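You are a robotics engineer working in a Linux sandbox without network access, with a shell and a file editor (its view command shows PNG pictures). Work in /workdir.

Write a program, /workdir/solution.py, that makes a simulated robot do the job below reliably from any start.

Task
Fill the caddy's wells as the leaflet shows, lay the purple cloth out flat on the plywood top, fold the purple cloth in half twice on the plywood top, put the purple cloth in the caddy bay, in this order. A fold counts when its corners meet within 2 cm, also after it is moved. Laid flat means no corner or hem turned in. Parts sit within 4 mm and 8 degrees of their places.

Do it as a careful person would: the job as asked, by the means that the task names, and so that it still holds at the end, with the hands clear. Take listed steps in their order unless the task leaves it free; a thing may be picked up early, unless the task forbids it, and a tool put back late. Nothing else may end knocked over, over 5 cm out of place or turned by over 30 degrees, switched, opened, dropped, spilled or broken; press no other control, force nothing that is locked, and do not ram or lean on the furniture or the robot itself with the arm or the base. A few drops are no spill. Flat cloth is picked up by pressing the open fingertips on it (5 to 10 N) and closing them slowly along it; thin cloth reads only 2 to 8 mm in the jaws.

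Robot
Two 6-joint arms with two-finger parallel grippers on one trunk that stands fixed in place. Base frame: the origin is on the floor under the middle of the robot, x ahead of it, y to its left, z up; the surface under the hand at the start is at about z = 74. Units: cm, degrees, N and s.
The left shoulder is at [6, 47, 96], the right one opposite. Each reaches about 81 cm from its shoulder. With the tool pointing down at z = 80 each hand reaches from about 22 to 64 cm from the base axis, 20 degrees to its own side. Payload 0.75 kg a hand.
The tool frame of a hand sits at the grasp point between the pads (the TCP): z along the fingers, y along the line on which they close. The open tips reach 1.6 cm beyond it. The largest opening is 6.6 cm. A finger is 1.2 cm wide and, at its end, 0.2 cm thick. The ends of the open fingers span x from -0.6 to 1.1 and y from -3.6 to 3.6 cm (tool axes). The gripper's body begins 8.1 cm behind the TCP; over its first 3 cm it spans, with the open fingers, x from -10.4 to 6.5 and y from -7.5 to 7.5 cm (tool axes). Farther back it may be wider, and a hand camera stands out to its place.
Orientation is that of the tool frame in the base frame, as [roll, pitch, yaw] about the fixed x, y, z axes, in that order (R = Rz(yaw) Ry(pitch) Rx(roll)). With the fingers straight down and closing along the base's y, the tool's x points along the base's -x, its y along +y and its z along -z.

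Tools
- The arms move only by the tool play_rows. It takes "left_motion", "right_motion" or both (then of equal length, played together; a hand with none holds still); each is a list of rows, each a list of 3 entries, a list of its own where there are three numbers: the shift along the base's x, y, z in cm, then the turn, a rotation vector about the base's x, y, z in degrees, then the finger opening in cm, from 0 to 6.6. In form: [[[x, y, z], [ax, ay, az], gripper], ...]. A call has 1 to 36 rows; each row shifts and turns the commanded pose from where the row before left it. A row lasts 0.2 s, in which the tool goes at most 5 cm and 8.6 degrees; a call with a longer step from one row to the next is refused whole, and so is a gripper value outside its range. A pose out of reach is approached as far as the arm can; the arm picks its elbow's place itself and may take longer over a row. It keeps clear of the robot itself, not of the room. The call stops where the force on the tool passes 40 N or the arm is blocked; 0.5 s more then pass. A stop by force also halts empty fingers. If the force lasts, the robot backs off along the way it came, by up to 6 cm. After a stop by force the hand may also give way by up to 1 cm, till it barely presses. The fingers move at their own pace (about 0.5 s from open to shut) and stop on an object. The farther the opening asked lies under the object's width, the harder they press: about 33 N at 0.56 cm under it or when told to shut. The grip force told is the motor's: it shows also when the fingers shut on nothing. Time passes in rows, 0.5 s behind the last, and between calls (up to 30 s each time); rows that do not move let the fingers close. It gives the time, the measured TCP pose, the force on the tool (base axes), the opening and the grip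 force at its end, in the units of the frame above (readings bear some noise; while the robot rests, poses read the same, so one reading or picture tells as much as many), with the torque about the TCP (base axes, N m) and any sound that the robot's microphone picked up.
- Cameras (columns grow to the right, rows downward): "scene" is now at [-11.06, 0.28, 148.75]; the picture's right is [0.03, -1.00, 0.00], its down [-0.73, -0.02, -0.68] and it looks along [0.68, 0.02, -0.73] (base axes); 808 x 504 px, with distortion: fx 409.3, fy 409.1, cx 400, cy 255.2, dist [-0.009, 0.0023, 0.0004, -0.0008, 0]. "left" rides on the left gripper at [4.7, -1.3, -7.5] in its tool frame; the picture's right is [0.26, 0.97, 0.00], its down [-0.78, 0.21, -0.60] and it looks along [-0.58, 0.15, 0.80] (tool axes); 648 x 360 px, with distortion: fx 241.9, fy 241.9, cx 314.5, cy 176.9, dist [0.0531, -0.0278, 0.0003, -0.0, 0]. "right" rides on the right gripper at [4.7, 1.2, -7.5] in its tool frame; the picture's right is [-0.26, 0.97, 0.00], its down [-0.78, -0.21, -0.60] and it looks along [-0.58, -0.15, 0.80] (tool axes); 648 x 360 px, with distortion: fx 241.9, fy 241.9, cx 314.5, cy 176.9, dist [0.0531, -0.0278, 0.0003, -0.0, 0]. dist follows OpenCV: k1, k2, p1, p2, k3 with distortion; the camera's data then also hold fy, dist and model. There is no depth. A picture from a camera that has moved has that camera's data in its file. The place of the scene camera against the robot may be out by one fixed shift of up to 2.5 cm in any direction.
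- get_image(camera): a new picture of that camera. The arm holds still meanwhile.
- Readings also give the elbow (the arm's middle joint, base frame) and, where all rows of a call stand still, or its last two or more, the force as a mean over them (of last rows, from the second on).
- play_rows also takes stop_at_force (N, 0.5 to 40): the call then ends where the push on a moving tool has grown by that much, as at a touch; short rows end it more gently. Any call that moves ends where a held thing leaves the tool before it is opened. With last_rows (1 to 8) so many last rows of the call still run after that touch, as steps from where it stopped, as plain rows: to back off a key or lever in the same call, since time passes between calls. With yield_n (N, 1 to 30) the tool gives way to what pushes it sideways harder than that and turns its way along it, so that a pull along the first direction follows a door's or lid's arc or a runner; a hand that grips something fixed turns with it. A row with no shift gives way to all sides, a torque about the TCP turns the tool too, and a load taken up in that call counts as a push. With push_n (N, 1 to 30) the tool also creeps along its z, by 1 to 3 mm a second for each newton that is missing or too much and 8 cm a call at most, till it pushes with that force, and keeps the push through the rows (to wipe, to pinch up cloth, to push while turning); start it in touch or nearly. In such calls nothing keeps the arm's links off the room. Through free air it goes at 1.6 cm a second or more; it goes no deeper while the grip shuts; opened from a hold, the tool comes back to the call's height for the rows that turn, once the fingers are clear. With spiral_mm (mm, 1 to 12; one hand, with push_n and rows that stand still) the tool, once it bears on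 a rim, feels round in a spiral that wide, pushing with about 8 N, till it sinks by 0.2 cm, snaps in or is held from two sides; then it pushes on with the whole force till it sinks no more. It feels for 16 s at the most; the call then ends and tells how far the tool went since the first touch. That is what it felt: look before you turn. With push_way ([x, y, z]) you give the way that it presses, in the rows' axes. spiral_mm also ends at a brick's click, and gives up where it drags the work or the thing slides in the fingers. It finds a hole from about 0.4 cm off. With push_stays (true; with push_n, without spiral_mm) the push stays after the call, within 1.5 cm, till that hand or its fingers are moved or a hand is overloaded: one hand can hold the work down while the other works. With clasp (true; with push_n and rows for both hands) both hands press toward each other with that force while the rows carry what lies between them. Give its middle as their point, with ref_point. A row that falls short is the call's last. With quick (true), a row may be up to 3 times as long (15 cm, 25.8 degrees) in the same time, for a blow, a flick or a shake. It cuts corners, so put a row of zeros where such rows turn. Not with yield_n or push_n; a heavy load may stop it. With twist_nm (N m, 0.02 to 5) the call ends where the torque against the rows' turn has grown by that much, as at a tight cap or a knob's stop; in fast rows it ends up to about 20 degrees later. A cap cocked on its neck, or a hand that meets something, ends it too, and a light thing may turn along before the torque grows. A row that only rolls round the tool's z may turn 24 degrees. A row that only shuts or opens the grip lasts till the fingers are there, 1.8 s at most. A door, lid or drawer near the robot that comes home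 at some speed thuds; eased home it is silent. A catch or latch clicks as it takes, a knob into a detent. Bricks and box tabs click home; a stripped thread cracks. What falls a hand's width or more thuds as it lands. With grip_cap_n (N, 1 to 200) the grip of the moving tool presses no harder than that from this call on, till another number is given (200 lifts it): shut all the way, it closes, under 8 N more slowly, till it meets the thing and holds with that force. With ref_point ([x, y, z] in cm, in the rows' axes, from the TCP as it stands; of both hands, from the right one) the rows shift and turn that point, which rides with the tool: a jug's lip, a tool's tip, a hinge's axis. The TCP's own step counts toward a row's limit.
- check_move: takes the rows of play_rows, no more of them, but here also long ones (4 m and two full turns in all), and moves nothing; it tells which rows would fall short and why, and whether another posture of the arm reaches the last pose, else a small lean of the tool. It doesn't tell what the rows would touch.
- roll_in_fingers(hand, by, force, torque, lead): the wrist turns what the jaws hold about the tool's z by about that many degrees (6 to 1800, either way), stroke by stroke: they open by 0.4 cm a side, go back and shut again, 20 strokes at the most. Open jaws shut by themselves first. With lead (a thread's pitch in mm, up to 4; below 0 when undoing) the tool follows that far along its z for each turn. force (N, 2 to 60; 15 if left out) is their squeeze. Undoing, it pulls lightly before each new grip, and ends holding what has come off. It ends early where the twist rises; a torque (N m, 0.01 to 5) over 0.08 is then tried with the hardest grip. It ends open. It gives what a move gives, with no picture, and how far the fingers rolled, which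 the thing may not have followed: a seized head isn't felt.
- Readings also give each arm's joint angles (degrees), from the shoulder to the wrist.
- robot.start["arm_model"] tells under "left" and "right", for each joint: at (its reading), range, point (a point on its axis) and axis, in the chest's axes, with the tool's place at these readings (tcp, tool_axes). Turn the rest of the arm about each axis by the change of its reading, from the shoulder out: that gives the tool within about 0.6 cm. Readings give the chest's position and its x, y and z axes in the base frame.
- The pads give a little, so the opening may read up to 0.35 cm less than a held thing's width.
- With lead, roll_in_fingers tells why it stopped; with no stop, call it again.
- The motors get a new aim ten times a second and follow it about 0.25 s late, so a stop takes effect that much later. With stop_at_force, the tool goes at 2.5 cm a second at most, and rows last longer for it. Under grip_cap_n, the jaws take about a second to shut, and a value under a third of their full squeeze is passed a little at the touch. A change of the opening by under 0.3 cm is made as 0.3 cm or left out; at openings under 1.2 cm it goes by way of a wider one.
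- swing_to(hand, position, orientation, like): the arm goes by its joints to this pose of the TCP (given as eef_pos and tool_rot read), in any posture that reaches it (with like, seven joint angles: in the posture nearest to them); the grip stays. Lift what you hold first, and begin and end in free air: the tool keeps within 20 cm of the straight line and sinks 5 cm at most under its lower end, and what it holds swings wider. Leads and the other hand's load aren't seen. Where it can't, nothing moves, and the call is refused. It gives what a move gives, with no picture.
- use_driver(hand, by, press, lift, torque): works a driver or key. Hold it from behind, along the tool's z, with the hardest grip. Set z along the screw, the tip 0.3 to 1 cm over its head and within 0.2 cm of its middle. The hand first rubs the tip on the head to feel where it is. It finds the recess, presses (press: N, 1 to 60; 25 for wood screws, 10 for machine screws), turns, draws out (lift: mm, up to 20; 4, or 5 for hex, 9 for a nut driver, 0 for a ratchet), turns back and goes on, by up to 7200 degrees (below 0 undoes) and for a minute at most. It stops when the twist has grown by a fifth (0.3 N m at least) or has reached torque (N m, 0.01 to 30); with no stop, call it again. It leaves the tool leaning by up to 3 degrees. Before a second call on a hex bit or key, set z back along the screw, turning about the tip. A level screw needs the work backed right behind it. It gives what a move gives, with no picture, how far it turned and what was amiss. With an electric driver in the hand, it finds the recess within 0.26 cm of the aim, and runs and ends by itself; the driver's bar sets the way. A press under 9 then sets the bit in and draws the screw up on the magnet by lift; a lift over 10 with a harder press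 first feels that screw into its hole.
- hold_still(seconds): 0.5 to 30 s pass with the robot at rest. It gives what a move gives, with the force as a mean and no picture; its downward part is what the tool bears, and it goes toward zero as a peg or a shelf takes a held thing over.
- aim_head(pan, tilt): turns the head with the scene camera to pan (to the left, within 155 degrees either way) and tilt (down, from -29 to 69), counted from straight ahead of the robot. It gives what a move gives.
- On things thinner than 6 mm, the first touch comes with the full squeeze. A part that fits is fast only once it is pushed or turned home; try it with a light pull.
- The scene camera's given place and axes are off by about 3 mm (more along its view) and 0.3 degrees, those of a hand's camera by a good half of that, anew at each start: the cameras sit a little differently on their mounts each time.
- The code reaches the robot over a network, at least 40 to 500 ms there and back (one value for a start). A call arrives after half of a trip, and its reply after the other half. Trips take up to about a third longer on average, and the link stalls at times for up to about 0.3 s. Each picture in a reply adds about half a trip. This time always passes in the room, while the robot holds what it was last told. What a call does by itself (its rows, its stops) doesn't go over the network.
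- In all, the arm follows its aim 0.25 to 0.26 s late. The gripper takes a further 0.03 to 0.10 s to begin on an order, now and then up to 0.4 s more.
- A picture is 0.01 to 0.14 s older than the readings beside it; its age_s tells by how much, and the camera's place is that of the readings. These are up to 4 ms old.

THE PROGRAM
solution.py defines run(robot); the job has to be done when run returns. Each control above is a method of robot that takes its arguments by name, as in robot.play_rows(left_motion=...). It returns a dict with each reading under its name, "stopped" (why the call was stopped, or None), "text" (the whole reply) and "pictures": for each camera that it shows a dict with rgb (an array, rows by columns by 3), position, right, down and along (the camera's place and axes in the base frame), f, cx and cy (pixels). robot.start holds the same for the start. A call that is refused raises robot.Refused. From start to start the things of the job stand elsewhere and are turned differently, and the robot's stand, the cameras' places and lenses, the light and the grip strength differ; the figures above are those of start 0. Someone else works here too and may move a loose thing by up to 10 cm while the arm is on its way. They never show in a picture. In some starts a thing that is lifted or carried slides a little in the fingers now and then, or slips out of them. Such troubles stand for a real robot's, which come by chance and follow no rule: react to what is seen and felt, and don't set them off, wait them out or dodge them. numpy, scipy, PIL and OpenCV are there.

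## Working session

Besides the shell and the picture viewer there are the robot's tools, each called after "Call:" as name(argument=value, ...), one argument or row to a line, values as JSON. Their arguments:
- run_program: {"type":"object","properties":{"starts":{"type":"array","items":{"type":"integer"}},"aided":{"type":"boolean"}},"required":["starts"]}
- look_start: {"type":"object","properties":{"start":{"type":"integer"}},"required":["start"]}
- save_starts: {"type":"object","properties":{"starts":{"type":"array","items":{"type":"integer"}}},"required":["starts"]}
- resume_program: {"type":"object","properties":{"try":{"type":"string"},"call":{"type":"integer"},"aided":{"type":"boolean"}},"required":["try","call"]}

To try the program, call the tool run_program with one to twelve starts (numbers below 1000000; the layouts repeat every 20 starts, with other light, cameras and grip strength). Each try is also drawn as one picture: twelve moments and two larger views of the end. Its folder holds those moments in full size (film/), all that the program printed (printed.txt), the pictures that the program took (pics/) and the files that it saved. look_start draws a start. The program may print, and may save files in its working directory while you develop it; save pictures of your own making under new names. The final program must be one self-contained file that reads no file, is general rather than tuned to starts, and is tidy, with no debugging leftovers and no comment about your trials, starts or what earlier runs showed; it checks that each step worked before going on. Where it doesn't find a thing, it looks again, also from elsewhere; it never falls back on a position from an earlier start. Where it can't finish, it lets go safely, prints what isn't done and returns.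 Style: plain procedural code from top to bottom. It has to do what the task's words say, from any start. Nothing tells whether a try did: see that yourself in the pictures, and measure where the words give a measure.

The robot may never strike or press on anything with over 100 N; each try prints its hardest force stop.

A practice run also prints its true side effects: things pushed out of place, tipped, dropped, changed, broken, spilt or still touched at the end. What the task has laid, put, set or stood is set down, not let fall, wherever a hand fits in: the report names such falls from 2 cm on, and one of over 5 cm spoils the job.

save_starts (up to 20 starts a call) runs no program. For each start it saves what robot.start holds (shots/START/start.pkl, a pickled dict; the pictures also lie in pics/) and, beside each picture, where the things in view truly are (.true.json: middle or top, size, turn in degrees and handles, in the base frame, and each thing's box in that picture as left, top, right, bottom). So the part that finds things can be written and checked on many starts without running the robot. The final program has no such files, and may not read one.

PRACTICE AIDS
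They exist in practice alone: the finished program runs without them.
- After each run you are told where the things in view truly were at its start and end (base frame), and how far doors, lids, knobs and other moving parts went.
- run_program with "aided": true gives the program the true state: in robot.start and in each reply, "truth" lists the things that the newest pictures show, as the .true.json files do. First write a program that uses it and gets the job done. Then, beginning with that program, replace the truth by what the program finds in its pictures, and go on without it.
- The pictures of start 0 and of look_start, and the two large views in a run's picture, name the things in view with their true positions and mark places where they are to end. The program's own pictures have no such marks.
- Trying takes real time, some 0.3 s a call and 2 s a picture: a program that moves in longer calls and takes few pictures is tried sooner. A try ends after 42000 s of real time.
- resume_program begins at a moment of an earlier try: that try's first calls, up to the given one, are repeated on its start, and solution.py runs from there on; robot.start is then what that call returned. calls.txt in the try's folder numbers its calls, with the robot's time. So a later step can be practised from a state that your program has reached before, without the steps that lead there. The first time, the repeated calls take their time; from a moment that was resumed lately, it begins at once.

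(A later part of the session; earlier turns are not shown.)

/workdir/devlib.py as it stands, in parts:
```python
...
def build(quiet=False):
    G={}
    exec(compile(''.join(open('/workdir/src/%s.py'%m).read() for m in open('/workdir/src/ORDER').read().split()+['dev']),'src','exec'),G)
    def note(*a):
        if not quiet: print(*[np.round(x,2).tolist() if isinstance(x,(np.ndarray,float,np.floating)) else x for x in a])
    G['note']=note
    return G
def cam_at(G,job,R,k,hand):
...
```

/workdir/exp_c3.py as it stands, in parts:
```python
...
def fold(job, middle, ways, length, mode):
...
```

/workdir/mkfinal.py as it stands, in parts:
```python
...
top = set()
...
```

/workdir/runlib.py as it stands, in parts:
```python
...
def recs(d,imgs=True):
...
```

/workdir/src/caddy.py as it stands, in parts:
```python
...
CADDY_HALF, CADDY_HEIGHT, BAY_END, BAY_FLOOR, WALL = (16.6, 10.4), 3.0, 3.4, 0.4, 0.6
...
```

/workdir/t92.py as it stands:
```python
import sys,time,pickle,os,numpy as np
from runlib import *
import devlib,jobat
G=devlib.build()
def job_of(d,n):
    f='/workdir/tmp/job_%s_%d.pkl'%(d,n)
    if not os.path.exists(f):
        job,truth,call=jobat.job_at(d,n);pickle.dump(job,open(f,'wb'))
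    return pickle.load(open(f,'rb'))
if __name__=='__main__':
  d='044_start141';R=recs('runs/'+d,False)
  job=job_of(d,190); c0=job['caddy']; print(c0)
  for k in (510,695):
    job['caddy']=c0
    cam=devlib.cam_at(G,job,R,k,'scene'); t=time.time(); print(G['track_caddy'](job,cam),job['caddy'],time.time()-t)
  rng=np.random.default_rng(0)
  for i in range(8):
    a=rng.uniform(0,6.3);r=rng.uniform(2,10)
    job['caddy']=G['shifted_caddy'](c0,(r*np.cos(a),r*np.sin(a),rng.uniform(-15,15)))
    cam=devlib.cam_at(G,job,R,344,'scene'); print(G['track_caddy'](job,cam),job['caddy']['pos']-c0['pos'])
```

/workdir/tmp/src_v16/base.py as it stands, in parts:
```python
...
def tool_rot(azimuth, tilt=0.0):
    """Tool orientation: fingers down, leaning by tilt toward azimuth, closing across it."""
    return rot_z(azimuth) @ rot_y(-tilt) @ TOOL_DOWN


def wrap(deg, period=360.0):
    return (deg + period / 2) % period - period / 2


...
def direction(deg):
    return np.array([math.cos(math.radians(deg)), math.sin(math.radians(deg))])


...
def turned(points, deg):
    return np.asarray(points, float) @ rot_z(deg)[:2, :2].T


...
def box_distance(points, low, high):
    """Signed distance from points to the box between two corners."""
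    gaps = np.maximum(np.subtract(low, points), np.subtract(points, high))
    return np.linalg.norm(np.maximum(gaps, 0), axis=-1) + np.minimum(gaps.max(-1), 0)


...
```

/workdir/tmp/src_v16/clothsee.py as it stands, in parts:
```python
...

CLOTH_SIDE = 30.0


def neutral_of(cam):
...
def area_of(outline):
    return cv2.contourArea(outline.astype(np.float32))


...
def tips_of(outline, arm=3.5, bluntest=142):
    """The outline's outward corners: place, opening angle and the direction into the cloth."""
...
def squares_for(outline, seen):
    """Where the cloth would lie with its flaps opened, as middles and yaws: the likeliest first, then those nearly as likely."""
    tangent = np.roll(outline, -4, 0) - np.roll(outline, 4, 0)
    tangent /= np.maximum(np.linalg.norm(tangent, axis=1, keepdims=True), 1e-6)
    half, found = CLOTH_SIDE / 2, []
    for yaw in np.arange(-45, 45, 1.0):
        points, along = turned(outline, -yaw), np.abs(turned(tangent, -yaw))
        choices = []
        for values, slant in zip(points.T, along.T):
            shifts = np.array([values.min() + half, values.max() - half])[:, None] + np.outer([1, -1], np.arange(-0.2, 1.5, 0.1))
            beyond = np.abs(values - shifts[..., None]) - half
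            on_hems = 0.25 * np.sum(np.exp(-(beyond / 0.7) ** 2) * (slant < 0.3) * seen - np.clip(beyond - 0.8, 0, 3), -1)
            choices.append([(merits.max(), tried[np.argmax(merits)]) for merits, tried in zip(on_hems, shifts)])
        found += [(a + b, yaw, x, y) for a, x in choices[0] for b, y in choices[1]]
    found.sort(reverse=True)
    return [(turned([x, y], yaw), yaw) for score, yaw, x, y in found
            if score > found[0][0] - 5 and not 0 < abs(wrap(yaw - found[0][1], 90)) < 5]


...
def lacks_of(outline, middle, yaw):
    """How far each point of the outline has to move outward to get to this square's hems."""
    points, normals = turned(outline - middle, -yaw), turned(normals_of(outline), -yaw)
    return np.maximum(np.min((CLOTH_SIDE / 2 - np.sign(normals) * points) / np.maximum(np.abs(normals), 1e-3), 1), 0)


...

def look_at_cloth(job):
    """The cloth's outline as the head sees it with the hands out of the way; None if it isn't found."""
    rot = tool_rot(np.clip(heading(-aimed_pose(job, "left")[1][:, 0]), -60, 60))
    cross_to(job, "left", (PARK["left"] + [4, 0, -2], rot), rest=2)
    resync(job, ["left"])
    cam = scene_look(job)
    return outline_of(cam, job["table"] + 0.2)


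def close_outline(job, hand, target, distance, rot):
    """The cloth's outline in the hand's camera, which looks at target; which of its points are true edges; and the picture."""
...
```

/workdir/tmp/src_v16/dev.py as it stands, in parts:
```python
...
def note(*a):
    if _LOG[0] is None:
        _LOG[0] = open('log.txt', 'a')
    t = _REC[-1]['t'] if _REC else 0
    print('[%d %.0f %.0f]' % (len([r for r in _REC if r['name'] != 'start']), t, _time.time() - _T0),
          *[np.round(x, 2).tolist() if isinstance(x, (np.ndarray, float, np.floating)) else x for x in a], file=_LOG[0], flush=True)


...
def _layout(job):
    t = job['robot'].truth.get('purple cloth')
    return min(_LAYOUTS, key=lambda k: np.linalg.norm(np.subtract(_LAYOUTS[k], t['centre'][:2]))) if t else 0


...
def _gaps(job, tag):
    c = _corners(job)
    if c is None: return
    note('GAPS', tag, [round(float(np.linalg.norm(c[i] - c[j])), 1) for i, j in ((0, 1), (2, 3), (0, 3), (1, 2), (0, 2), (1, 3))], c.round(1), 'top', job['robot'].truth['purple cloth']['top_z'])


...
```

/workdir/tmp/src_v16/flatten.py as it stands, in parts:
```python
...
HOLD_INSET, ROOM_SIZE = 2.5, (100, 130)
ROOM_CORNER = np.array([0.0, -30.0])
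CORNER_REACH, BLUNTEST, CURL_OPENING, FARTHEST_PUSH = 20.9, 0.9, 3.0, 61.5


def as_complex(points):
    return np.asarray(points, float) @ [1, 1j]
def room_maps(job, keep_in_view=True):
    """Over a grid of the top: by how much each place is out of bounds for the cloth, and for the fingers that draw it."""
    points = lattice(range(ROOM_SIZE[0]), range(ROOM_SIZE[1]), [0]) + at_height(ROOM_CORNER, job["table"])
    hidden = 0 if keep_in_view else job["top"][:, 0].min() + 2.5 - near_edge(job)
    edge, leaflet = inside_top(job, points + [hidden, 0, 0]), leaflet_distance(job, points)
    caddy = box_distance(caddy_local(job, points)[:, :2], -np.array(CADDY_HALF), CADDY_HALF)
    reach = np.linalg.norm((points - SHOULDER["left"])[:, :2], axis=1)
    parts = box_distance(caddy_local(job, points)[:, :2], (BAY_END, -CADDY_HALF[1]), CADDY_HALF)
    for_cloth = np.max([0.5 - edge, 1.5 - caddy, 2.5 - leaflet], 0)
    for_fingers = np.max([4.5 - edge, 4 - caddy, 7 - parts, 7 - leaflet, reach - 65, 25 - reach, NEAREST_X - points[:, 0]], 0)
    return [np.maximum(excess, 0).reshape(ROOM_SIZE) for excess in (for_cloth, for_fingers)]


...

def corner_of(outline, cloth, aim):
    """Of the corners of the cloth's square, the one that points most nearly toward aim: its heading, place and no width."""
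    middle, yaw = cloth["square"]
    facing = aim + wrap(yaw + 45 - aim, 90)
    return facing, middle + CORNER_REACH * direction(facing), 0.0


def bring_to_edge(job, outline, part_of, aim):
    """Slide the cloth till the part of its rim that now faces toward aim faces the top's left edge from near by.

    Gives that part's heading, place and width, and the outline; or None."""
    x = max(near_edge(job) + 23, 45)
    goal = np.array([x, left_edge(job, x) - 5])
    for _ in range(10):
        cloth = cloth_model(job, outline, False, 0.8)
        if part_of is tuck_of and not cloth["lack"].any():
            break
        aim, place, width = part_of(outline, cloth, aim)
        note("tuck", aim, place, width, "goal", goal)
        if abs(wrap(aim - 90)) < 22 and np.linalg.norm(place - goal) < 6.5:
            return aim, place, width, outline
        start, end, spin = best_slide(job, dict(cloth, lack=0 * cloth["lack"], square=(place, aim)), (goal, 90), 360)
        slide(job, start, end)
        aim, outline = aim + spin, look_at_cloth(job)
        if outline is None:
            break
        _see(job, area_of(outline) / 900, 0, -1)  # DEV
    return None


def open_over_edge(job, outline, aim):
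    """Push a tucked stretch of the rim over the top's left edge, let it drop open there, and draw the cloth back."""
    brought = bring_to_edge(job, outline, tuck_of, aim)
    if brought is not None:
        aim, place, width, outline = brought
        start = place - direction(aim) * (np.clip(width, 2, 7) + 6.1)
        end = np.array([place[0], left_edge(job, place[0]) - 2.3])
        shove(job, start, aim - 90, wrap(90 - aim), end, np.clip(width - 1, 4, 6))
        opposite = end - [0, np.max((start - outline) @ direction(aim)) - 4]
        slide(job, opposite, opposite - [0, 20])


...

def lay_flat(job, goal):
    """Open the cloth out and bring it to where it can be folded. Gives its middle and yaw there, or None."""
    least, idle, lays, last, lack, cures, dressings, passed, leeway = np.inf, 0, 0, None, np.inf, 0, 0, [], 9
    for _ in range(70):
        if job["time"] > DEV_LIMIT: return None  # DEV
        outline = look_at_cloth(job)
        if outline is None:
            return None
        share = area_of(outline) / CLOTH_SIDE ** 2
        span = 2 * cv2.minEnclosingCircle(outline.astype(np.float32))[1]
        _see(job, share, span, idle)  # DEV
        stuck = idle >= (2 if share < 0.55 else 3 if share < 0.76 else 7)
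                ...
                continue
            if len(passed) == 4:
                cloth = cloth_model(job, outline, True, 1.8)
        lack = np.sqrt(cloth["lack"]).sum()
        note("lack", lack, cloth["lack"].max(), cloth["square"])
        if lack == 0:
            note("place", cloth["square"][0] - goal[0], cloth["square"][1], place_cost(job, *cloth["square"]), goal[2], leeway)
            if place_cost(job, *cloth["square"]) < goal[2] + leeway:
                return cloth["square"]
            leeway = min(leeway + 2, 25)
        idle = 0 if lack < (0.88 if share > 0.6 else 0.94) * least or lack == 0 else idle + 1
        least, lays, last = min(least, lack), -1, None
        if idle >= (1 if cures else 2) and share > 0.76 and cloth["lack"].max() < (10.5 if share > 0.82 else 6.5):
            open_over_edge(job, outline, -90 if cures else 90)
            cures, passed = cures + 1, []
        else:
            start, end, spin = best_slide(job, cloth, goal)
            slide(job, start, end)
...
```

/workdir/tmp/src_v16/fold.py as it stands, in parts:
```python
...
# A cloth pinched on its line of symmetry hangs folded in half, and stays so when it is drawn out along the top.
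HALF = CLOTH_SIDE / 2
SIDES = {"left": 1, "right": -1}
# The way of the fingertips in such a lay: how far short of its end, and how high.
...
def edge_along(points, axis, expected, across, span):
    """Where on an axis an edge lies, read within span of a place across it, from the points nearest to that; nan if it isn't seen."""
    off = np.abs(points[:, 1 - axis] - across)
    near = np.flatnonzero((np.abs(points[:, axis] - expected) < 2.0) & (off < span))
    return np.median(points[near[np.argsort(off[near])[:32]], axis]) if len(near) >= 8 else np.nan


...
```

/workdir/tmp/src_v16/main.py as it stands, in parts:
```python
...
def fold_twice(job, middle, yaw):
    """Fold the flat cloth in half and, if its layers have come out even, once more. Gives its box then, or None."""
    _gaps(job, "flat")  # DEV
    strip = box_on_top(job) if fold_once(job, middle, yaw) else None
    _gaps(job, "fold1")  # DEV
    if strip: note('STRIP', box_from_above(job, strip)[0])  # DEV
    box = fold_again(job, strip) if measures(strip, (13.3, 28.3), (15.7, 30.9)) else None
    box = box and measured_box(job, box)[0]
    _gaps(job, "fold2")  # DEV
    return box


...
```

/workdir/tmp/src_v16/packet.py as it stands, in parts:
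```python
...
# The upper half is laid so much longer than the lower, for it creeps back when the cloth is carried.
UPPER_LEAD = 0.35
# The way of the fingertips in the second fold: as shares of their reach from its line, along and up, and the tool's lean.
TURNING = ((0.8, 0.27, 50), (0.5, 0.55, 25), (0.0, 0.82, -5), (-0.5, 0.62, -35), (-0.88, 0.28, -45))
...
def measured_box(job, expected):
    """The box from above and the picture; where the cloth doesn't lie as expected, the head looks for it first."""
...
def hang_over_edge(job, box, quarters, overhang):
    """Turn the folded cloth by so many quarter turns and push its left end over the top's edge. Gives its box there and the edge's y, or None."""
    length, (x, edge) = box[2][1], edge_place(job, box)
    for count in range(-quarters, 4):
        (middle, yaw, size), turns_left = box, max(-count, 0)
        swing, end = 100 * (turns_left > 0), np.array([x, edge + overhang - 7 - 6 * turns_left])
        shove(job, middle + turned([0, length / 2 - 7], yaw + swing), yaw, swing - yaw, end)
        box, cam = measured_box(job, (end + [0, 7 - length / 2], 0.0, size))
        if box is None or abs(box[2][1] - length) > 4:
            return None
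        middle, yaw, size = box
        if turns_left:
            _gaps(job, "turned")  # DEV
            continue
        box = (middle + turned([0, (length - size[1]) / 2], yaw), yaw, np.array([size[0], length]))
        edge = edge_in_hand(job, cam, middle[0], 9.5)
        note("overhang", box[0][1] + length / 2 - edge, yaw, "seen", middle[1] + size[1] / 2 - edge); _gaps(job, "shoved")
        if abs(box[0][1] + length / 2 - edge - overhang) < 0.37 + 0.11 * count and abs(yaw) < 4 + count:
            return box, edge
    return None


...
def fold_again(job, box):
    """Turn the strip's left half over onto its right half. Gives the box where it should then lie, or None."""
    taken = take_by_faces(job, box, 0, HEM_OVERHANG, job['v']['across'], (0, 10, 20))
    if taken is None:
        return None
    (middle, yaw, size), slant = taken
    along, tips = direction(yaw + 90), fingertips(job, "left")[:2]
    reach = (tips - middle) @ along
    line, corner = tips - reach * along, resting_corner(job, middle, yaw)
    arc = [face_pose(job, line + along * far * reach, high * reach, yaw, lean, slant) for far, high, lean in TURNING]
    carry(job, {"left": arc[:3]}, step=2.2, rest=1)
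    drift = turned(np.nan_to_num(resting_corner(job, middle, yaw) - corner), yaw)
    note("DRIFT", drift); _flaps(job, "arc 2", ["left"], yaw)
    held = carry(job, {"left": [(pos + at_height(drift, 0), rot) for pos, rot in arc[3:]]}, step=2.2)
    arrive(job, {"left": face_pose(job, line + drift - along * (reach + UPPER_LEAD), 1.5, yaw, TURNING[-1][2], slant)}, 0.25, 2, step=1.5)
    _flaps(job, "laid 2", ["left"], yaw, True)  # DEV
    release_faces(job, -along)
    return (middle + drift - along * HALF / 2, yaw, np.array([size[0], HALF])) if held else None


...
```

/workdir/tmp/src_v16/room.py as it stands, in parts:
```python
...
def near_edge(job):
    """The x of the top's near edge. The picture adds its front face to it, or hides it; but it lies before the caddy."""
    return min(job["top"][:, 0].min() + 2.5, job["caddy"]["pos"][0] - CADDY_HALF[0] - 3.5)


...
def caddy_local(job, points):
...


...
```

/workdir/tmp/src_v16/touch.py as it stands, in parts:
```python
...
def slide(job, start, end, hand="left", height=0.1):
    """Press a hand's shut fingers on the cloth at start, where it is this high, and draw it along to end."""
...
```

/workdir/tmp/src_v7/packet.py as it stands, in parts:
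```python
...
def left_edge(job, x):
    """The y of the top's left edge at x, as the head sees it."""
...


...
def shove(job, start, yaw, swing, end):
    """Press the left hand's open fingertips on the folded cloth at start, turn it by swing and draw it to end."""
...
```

```bash
cd /workdir && mkdir -p tmp/src_v17 && cp src/* tmp/src_v17/ && python3 - <<'E'
import re
def sub(f,a,b,n=1):
    s=open(f).read(); assert s.count(a)==n,(f,a,s.count(a)); open(f,'w').write(s.replace(a,b))
F='src/flatten.py'
sub(F,'''    caddy = box_distance(caddy_local(job, points)[:, :2], -np.array(CADDY_HALF), CADDY_HALF)
''','''    caddy = caddy_local(job, points)[:, 1] - CADDY_HALF[1]
''')
sub(F,'''def corner_of(outline, cloth, aim):''','''def corner_of(_, cloth, aim):''')
sub(F,'''def bring_to_edge(job, outline, part_of, aim):
    """Slide the cloth till the part of its rim that now faces toward aim faces the top's left edge from near by.

    Gives that part's heading, place and width, and the outline; or None."""
    x = max(near_edge(job) + 23, 45)
    goal = np.array([x, left_edge(job, x) - 5])
    for _ in range(10):''','''def bring_round(job, outline, part_of, aim, goal, facing):
    """Slide the cloth till the part of its rim that now faces toward aim lies near the goal with that facing.

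    Gives that part's heading, place and width, and the outline; or None."""
    for _ in range(10):''')
sub(F,'''        if abs(wrap(aim - 90)) < 22 and np.linalg.norm(place - goal) < 6.5:''','''        if abs(wrap(aim - facing)) < 22 and np.linalg.norm(place - goal) < 6.5:''')
sub(F,'''(goal, 90), 360)''','''(goal, facing), 360)''')
sub(F,'''def open_over_edge(job, outline, aim):
    """Push a tucked stretch of the rim over the top's left edge, let it drop open there, and draw the cloth back."""
    brought = bring_to_edge(job, outline, tuck_of, aim)
    if brought is not None:
''','''def bring_to_edge(job, outline, part_of, aim):
    x = max(near_edge(job) + 23, 45)
    return bring_round(job, outline, part_of, aim, np.array([x, left_edge(job, x) - 5]), 90)


def open_over_edge(job, outline, aim):
    """Push a tucked stretch of the rim over the top's left edge, let it drop open there, and draw the cloth back.

    A wide flap is left alone, for its weight would pull the cloth off the top."""
    brought = bring_to_edge(job, outline, tuck_of, aim)
    if brought is not None and brought[2] < 9.5 and area_of(brought[3]) > 0.8 * CLOTH_SIDE ** 2:
''')
sub(F,'''def lay_flat(job, goal):''','''def hem_survey(job, middle, yaw):
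    """How round the corners look from inside, anticlockwise from the far left one, and the length of the shorter side hem."""
    roundness, lengths = [], []
    for side in (1, -1):
        outline, seen, _ = close_outline(job, "left", middle + direction(yaw + 90) * side * 13, 28, tool_rot(yaw + 90 * side))
        points = turned(outline[seen] - middle, -yaw)
        lengths += [np.ptp([edge_along(points, 0, end * (HALF - 0.3), side * 12, 16) for end in (-1, 1)])]
        tips = [tip for tip in (tips_of(outline, 1.5, 180) if seen.any() else []) if seen[tip["index"]]]
        for end in (side, -side):
            corner = middle + turned([end * HALF, side * HALF], yaw)
            roundness += [min((tip["angle"] for tip in tips if np.linalg.norm(tip["xy"] - corner) < 3.5), default=0)]
    note("SURVEY", np.array(roundness), np.array(lengths)); _gaps(job, "survey")
    return np.maximum(np.array(roundness) - SHARP_CORNER, 0), np.nan_to_num(lengths, nan=CLOTH_SIDE).min()


def ready_to_fold(job, outline, square, goal):
    """Whether the flat cloth will fold well as it lies. If not, turn its curled corners to the far side, or draw out its ripples."""
    middle, yaw = square
    roundness, length = hem_survey(job, middle, yaw)
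    harms = [np.roll(roundness, quarters) @ CURL_HARM for quarters in range(4)]
    if harms[0] > min(harms) + 5:
        bring_round(job, outline, corner_of, yaw - 45 - 90 * np.argmin(harms), goal[0] + CORNER_REACH * direction(-45), -45)
    elif length < RIPPLED_HEM:
        start = middle + direction(yaw) * (HALF - HOLD_INSET)
        slide(job, start, start + direction(yaw) * 5)
    else:
        return True
    return False


def lay_flat(job, goal):''')
sub(F,'''    least, idle, lays, last, lack, cures, dressings, passed, leeway = np.inf, 0, 0, None, np.inf, 0, 0, [], 9
''','''    least, idle, lays, last, lack, cures, dressings, passed, leeway, surveys = np.inf, 0, 0, None, np.inf, 0, 0, [], 9, 0
''')
sub(F,'''                return cloth["square"]
            leeway''','''                if surveys == 3 or ready_to_fold(job, outline, cloth["square"], goal):
                    return cloth["square"]
                surveys += 1
                continue
            leeway''')
sub(F,'''CORNER_REACH, BLUNTEST, CURL_OPENING, FARTHEST_PUSH = 20.9, 0.9, 3.0, 61.5
''','''CORNER_REACH, BLUNTEST, CURL_OPENING, FARTHEST_PUSH = 20.9, 0.9, 3.0, 61.5
# A corner that curls under hooks in when it lands first in a fold, as the near ones do: the harm at each corner's place.
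CURL_HARM, SHARP_CORNER, RIPPLED_HEM = (0.4, 1, 1, 0), 104, 28.85
''')
# move HALF and edge_along ahead
s=open('src/fold.py').read()
m=re.search(r'def edge_along.*?\n\n\n',s,re.S); ea=m.group(0)
s=s.replace(ea,'').replace('HALF = CLOTH_SIDE / 2\n','')
open('src/fold.py','w').write(s)
sub('src/clothsee.py','CLOTH_SIDE = 30.0\n','CLOTH_SIDE = 30.0\nHALF = CLOTH_SIDE / 2\n')
sub('src/clothsee.py','def look_at_cloth(job):',ea+'def look_at_cloth(job):')
sub('src/main.py','(13.3, 28.3), (15.7, 30.9)','(13.3, 28.3), (16.3, 31.2)')
P='src/packet.py'
sub(P,"job['v']['across']","2.0")
sub(P,"UPPER_LEAD = 0.35","UPPER_LEAD = 0.45")
sub(P,'''        shove(job, middle + turned([0, length / 2 - 7], yaw + swing), yaw, swing - yaw, end)
        box, cam = measured_box(job, (end + [0, 7 - length / 2], 0.0, size))
''','''        press = np.array(CLEAR_OF_LOOP) if turns_left == 2 else turned([0, length / 2 - 7], swing)
        shove(job, middle + turned(press, yaw), yaw, swing - yaw, end)
        box, cam = measured_box(job, (end - turned(press, swing), 0.0, size))
''')
sub(P,'''# The way of the fingertips in the second fold''','''# A fresh fold stands up in a loop. Fingers that press this far from the packet's middle keep clear of it.
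CLEAR_OF_LOOP = (1, -2)
# The way of the fingertips in the second fold''')
E
grep -n "HALF\b" src/clothsee.py; cat fake4.py | head -70; cat mkfinal.py
```

```text
6:HALF = CLOTH_SIDE / 2
# dry run of the cloth steps with a drawn cloth: fake4.py LAYOUT
import sys,os,numpy as np,lib0,cv2
src=open('/workdir/solution.py').read();G={};exec(compile(src,'solution.py','exec'),G)
S,T=lib0.load(int(sys.argv[1]));os.chdir('/tmp')
A=np.array
st={'poly':A([[38,20],[55,24],[50,38],[40,36.]]),'n':0}
class Fake:
    class Refused(Exception): pass
    def __init__(s):
        s.start=dict(S,truth=list(T.values()))
        s.pose={h:G['reading'](s.start,h) for h in ('left','right')};s.cmd=dict(s.pose);s.g={'left':6.6,'right':6.6};s.t=0;s.first=True
        s.mount={}
        for h in s.pose:
            c=G['camera_of'](S['pictures'][h]);p,r=s.pose[h];s.mount[h]=(r.T@(c['pos']-p),c['axes']@r)
    def rep(s):
        d=dict(t=s.t,stopped=None,text='',pictures={},truth=list(T.values()))
        for h,(p,r) in s.pose.items():
            d.update({h+'_eef_pos':list(p),h+'_tool_rot':list(G['Rotation'].from_matrix(r).as_euler('xyz',degrees=True)),h+'_opening':max(.2,s.g[h]),h+'_contact_force':[0,0,0],h+'_gripper_force':0})
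        return d
    def play_rows(s,**k):
        n=0
        for h in s.pose:
            rows=k.get(h+'_motion',[]);assert len(rows)<=36;n=max(n,len(rows))
            for a,b,g in rows:
                assert np.linalg.norm(a)<=5 and np.linalg.norm(b)<=8.6 and 0<=g<=6.6,(a,b,g)
                s.cmd[h]=(s.cmd[h][0]+a,G['rot_vec'](b)@s.cmd[h][1]);s.g[h]=g
                qc=G['inverse'](h,*s.cmd[h]);q=G['inverse'](h,*s.pose[h]);one=np.ones(6)
                s.pose[h]=G['forward'](h,np.clip(q,qc-G['joint_lead'](qc,one),qc-G['joint_lead'](qc,-one)))
                st.setdefault('track',[]).append((h,s.pose[h],g))
        s.t+=.2*n+.6
        return s.rep()
    def aim_head(s,**k): return s.rep()
    def hold_still(s,**k): return s.rep()
    def get_image(s,camera):
        p=dict(S['pictures'][camera])
        if s.first: s.first=False
        else:
            if camera!='scene':
                pos,rot=s.pose[camera];m=s.mount[camera];ax=m[1]@rot.T
                p.update(position=pos+rot@m[0],right=ax[0],down=ax[1],along=ax[2])
            cam=G['camera_of'](p);im=np.full(p['rgb'].shape,(200,170,125),np.uint8);im[:30]=120
            P=st['poly'];P=np.vstack([np.linspace(a,b,20) for a,b in zip(P,np.roll(P,-1,0))])
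            if camera=='scene': cam=G['moved'](cam,st['job']['scene_error'])
            cv2.fillPoly(im,[(G['project'](cam,np.c_[P,np.full(len(P),74.2)])*8).astype(np.int32)],(120,70,150),cv2.LINE_AA,3);p['rgb']=im
        return dict(s.rep(),pictures={camera:p})
def after(name,fn):
    f=G[name]
    def g(job,*a):
        st['job']=job;t0=job['time'];r=f(job,*a);fn(job,r,*a);print(name,round(job['time']-t0,1),r if name!='find_caddy' else '');return r
    G[name]=g
box=G['box_corners']
G['calibrate']=lambda job,h:True
after('find_caddy',lambda *a:0)
G['track_caddy']=lambda *a:True;G['fill_wells']=lambda *a:True
after('folding_place',lambda job,r:st.update(goal=r))
after('hang_and_lay',lambda job,*a:st.update(poly=A([[26,45],[54,33],[66,45],[54,57.]])))
def slid(job,r,start,end,*more):
    if more: st['poly']=st['poly']+end-start; return
    st['n']+=1;n=st['n']
    cutbox=lambda m,y,c:m+G['turned'](A([[15,15-c],[15-c,15],[-15,15],[-15,-15],[15,-15]]),y)
    if n<=3: st['poly']=cutbox(A([45,40]),20,2.3)
    elif n<=4: st['poly']=box(A([45,40]),20,(27,30))
    elif n<=7: st['poly']=box(A([45,40]),20,(27,30))
    elif n<=8: st['poly']=box(A([47,G['left_edge'](job,47)-19]),100,(27,30))
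    elif n<=9: st['poly']=cutbox(A([45,40]),20,2.3)
    elif n<=11: st['poly']=cutbox(A([45,40]),20,2.3)
    elif n<=12: st['poly']=box(A([45,40]),20,(30,30))
    else: st['poly']=box(st['goal'][0]+[.5,.4],2,(30,30))
after('slide',slid)
after('fold_once',lambda job,*a:st.update(poly=box(A([max(29.5,G['near_edge'](job)+1)+7,st['goal'][0][1]+1]),1,(14.8,29.7))))
"""Tidy build: the modules without their development lines -> final.py (and solution.py with 'install')."""
import ast, re, sys, builtins, collections
text = ''.join(open(f'src/{m}.py').read() for m in open('src/ORDER').read().split())
text = ''.join(l for l in text.splitlines(True) if not l.rstrip().endswith('# DEV'))
lines = text.splitlines(True)
def is_dev(node):
    return (isinstance(node, ast.Expr) and isinstance(node.value, ast.Call) and isinstance(node.value.func, ast.Name)
            and (node.value.func.id == 'note' or node.value.func.id.startswith('_')))
statements = [n for n in ast.walk(ast.parse(text)) if isinstance(n, ast.stmt)]
gone = {k for n in statements if is_dev(n) for k in range(n.lineno, n.end_lineno + 1)}
for n in statements:
    assert is_dev(n) or n.lineno not in gone, lines[n.lineno - 1]
text = open('src/HEAD').read() + ''.join(l for k, l in enumerate(lines, 1) if k not in gone)
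tree = ast.parse(text)
assert not re.search(r'\bnote\b|DEV|truth|\b_[a-z]+\(', text), re.findall(r'.*(?:\bnote\b|DEV|truth|\b_[a-z]+\().*', text)
loads = collections.Counter(n.id for n in ast.walk(tree) if isinstance(n, ast.Name) and isinstance(n.ctx, ast.Load))
top = set()
for node in tree.body:
    if isinstance(node, ast.FunctionDef):
        assert node.name not in top, node.name
        top.add(node.name)
    elif isinstance(node, ast.Assign):
        names = {n.id for t in node.targets for n in ast.walk(t) if isinstance(n, ast.Name) and isinstance(n.ctx, ast.Store)}
        assert not names & top, names
        top |= names
    elif isinstance(node, (ast.Import, ast.ImportFrom)):
        top |= {(a.asname or a.name) for a in node.names}
print('unused at top:', sorted(n for n in top if not loads[n] and n != 'run'))
for node in tree.body:
    if isinstance(node, ast.FunctionDef):
        stored = {n.id for n in ast.walk(node) if isinstance(n, ast.Name) and isinstance(n.ctx, ast.Store)}
        stored |= {a.arg for n in ast.walk(node) if isinstance(n, ast.arguments) for a in n.args + n.kwonlyargs + [x for x in (n.vararg, n.kwarg) if x]}
        stored |= {n.name for n in ast.walk(node) if isinstance(n, (ast.FunctionDef, ast.ExceptHandler)) and n is not node}
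        used = {n.id for n in ast.walk(node) if isinstance(n, ast.Name) and isinstance(n.ctx, ast.Load)}
        if stored - used - {'_'}: print('unused in', node.name, stored - used - {'_'})
        if used - stored - top - set(dir(builtins)): print('UNDEFINED in', node.name, used - stored - top - set(dir(builtins)))
        if stored & top: print('shadows in', node.name, stored & top)
print('longest line', max(map(len, text.splitlines())), 'lines', text.count('\n'), 'over 140:', sum(len(l) > 140 for l in text.splitlines()))
open('final.py', 'w').write(text)
if 'install' in sys.argv: open('solution.py', 'w').write(text)
```

```bash
cd /workdir && sed -i 's/    half, found = CLOTH_SIDE \/ 2, \[\]/    found = []/; s/values.min() + half, values.max() - half/values.min() + HALF, values.max() - HALF/; s/shifts\[..., None\]) - half/shifts[..., None]) - HALF/; s/np.min((CLOTH_SIDE \/ 2 - np.sign/np.min((HALF - np.sign/' src/clothsee.py && grep -n "HALF\|half" src/clothsee.py; cat > exp_k8.py <<'E'


DEV_LIMIT = 1700


def _variant(job):
    note('LAYOUT', _layout(job))
    return dict(skip=False)
E
./mk.sh exp_k8.py && (time python3 fake4.py 3) 2>&1 | tail -32; grep SURVEY /tmp/log.txt | tail -3; python3 mkfinal.py
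```

```text
6:HALF = CLOTH_SIDE / 2
75:            shifts = np.array([values.min() + HALF, values.max() - HALF])[:, None] + np.outer([1, -1], np.arange(-0.2, 1.5, 0.1))
76:            beyond = np.abs(values - shifts[..., None]) - HALF
93:    return np.maximum(np.min((HALF - np.sign(normals) * points) / np.maximum(np.abs(normals), 1e-3), 1), 0)
3197 solution.py
slide 8.2 None
slide 8.2 None
slide 8.2 None
slide 9.4 None
slide 8.4 None
slide 9.4 None
slide 8.6 None
slide 8.8 None
slide 9.4 None
slide 9.4 None
slide 9.6 None
slide 9.0 None
slide 9.6 None
slide 9.0 None
slide 8.2 None
slide 9.0 None
slide 9.6 None
slide 9.0 None
fold_once 38.6 True
shove 11.8 None
fold_again 36.8 (array([36.82437251, 49.60084884]), np.float64(0.9087383809471338), array([15.00357141, 15.        ]))
shove 11.6 None
shove 12.4 None
shove 9.4 None
put_in_bay 67.8 True
slide 9.8 None
Done.
{('left', 'things'): (0.9, [57.0, 33.0, 76.0]), ('left', 'caddy'): (0.5, [30.0, 2.0, 78.0]), ('left', 'margin'): (1.3, [36.0, 74.0, 75.0]), ('right', 'things'): (0.9, [29.0, 11.0, 77.0]), ('right', 'caddy'): (0.8, [32.0, -8.0, 77.0]), ('right', 'margin'): (1.7, [37.0, 11.0, 83.0])}

real	0m46.338s
user	0m39.063s
sys	0m3.620s
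[161 292 22] SURVEY [177.05, 0.0, 176.2, 0.0] [30.13, 30.15]
[227 423 32] SURVEY [176.99, 175.86, 179.45, 0.0] [30.14, 30.15]
[293 550 41] SURVEY [176.74, 179.47, 179.45, 179.29] [30.14, 30.15]
unused at top: []
longest line 168 lines 2963 over 140: 8
```

```bash
cd /workdir && cat > t101.py <<'E'
import sys,numpy as np,cv2
from runlib import *
import devlib
from t92 import job_of
G=devlib.build(True)
d='044_start140';R=recs('runs/'+d,False)
L=open('runs/'+d+'/log.txt').read().split('\n')
k=[int(l[1:].split()[0]) for l in L if '] hem left' in l][0]
job=job_of('044_start141',190)
cam=devlib.cam_at(G,job,R,k,'left')
im=cam['rgb'].copy() if 'rgb' in cam else None
print(cam.keys())
hid=cv2.dilate(cam['hidden'],np.ones((7,7),np.uint8))
im[hid>0]//=2
cv2.imwrite('tmp/a.png',im[...,::-1])
E
python3 t101.py; grep -n "def hand_look" -A22 src/*.py; grep -n "def visible" -A12 src/camera.py; grep -n "def viewing_pose" -A12 src/*.py; cat devlib.py
```

```text
dict_keys(['rgb', 'pos', 'axes', 'f', 'centre', 'dist', 'hidden', 'q', 'hand', 'light'])
src/motion.py:258:def hand_look(job, hand):
src/motion.py-259-    """A new picture from the hand's camera, placed by what is known of the arm's errors."""
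src/motion.py-260-    arm = job[hand]
src/motion.py-261-    cam = camera_of(job["robot"].get_image(camera=hand)["pictures"][hand])
src/motion.py-262-    rot = cam["axes"].T @ arm["mount"][1]
src/motion.py-263-    pos = cam["pos"] - rot @ arm["mount"][0]
src/motion.py-264-    arm.update(read=(pos, rot), q=inverse(hand, pos, rot))
src/motion.py-265-    cam.update(hidden=finger_mask(cam, pos, rot, arm["opening"]), q=arm["q"], hand=hand, light=job["light"].get(hand))
src/motion.py-266-    return placed_camera(job, cam)
src/motion.py-267-
src/motion.py-268-
src/motion.py-269-def placed_camera(job, cam):
src/motion.py-270-    arm = job[cam["hand"]]
src/motion.py-271-    pos, axes = true_camera(cam["hand"], arm["errors"], cam["q"], arm["mount"])
src/motion.py-272-    return dict(cam, pos=pos, axes=axes)
src/motion.py-273-
src/motion.py-274-
src/motion.py-275-def scene_look(job):
src/motion.py-276-    cam = camera_of(job["robot"].get_image(camera="scene")["pictures"]["scene"])
src/motion.py-277-    return dict(moved(cam, job["scene_error"]), light=job["light"].get("scene"))
src/motion.py-278-
src/motion.py-279-
src/motion.py-280-def viewing_pose(job, hand, target, distance, rot):
91:def visible(cam, pixels):
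92-    """Which pixels lie in the picture and are not hidden."""
93-    seen = in_picture(cam, pixels, 3)
94-    if "hidden" in cam:
95-        u, v = np.where(seen[..., None], pixels, 0).round().astype(int).T
96-        seen &= cam["hidden"][v, u].T == 0
97-    return seen
98-
99-
100-def edge_pixels(cam, edges):
101-    """Pixels of model edge points, and their normals in the picture."""
102-    pixels = project(cam, edges[:, :3])
103-    along = project(cam, edges[:, :3] + 0.02 * edges[:, 3:6]) - pixels
src/motion.py:280:def viewing_pose(job, hand, target, distance, rot):
src/motion.py-281-    """The tool pose at which the hand's camera sees target clear of the fingers."""
src/motion.py-282-    eye = job[hand]["mount"][0]
src/motion.py-283-    return np.asarray(target, float) - rot @ (unit([-0.3, -0.08 * eye[1], 0.95]) * distance + eye), rot
import numpy as np
def build(quiet=False):
    G={}
    exec(compile(''.join(open('/workdir/src/%s.py'%m).read() for m in open('/workdir/src/ORDER').read().split()+['dev']),'src','exec'),G)
    def note(*a):
        if not quiet: print(*[np.round(x,2).tolist() if isinstance(x,(np.ndarray,float,np.floating)) else x for x in a])
    G['note']=note
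    return G
def cam_at(G,job,R,k,hand):
    from runlib import getrgb
    class Rb:
        truth={}
        def get_image(s,camera): getrgb(R[k]['reply']['pictures'][camera]); return R[k]['reply']
    job['robot']=Rb()
    if hand=='scene': return G['scene_look'](job)
    job[hand]['opening']=6.6
    return G['hand_look'](job,hand)
```

View /workdir/tmp/a.png

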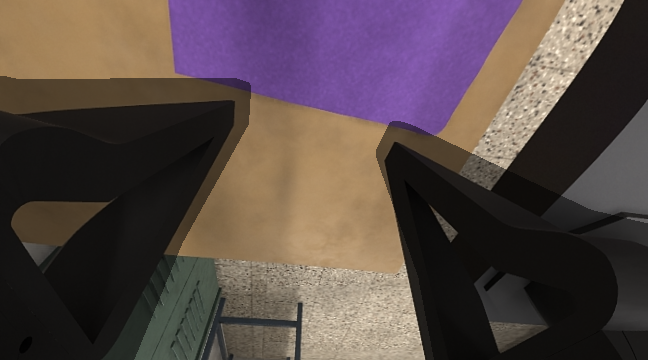

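```bash
cd /workdir && sed -i 's/direction(yaw + 90) \* side \* 13, 28/direction(yaw + 90) * side * 14.5, 28/; s/tips_of(outline, 1.5, 180)/tips_of(outline, 1.5, 150)/' src/flatten.py && ./mk.sh exp_k8.py && for l in 3 1 6; do rm -f /tmp/log.txt; python3 fake4.py $l 2>&1 | tail -2; grep SURVEY /tmp/log.txt | tail -3; done
```

```text
3197 solution.py
Done.
{('left', 'things'): (1.6, [29.0, 40.0, 76.0]), ('left', 'caddy'): (0.5, [30.0, 2.0, 78.0]), ('left', 'margin'): (1.3, [36.0, 74.0, 75.0]), ('right', 'things'): (0.9, [29.0, 11.0, 77.0]), ('right', 'caddy'): (0.8, [32.0, -8.0, 77.0]), ('right', 'margin'): (1.6, [37.0, 11.0, 83.0])}
[161 292 20] SURVEY [96.58, 95.65, 96.09, 97.03] [30.12, 30.12]
Done.
{('left', 'things'): (3.8, [27.0, 10.0, 86.0]), ('left', 'caddy'): (0.5, [43.0, -3.0, 78.0]), ('left', 'margin'): (0.2, [40.0, 70.0, 75.0]), ('right', 'things'): (3.6, [31.0, 7.0, 79.0]), ('right', 'caddy'): (0.9, [45.0, -15.0, 77.0]), ('right', 'margin'): (0.3, [47.0, 6.0, 77.0])}
[163 321 22] SURVEY [92.55, 97.42, 92.3, 95.53] [30.12, 30.11]
Done.
{('left', 'things'): (1.4, [29.0, 27.0, 76.0]), ('left', 'caddy'): (0.4, [38.0, -11.0, 79.0]), ('left', 'margin'): (1.0, [43.0, 0.0, 76.0]), ('right', 'things'): (1.3, [29.0, -1.0, 76.0]), ('right', 'caddy'): (0.9, [40.0, -25.0, 77.0]), ('right', 'margin'): (2.2, [52.0, -1.0, 92.0])}
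[134 299 14] SURVEY [95.18, 92.78, 95.28, 91.73] [30.11, 30.11]
```

```bash
cd /workdir && ./mk.sh exp_k8.py && grep -n "side \* 14.5" src/flatten.py && ls runs | tail -3
```

```text
3197 solution.py
353:        outline, seen, _ = close_outline(job, "left", middle + direction(yaw + 90) * side * 14.5, 28, tool_rot(yaw + 90 * side))
044_start149
044_start150
044_start151
```

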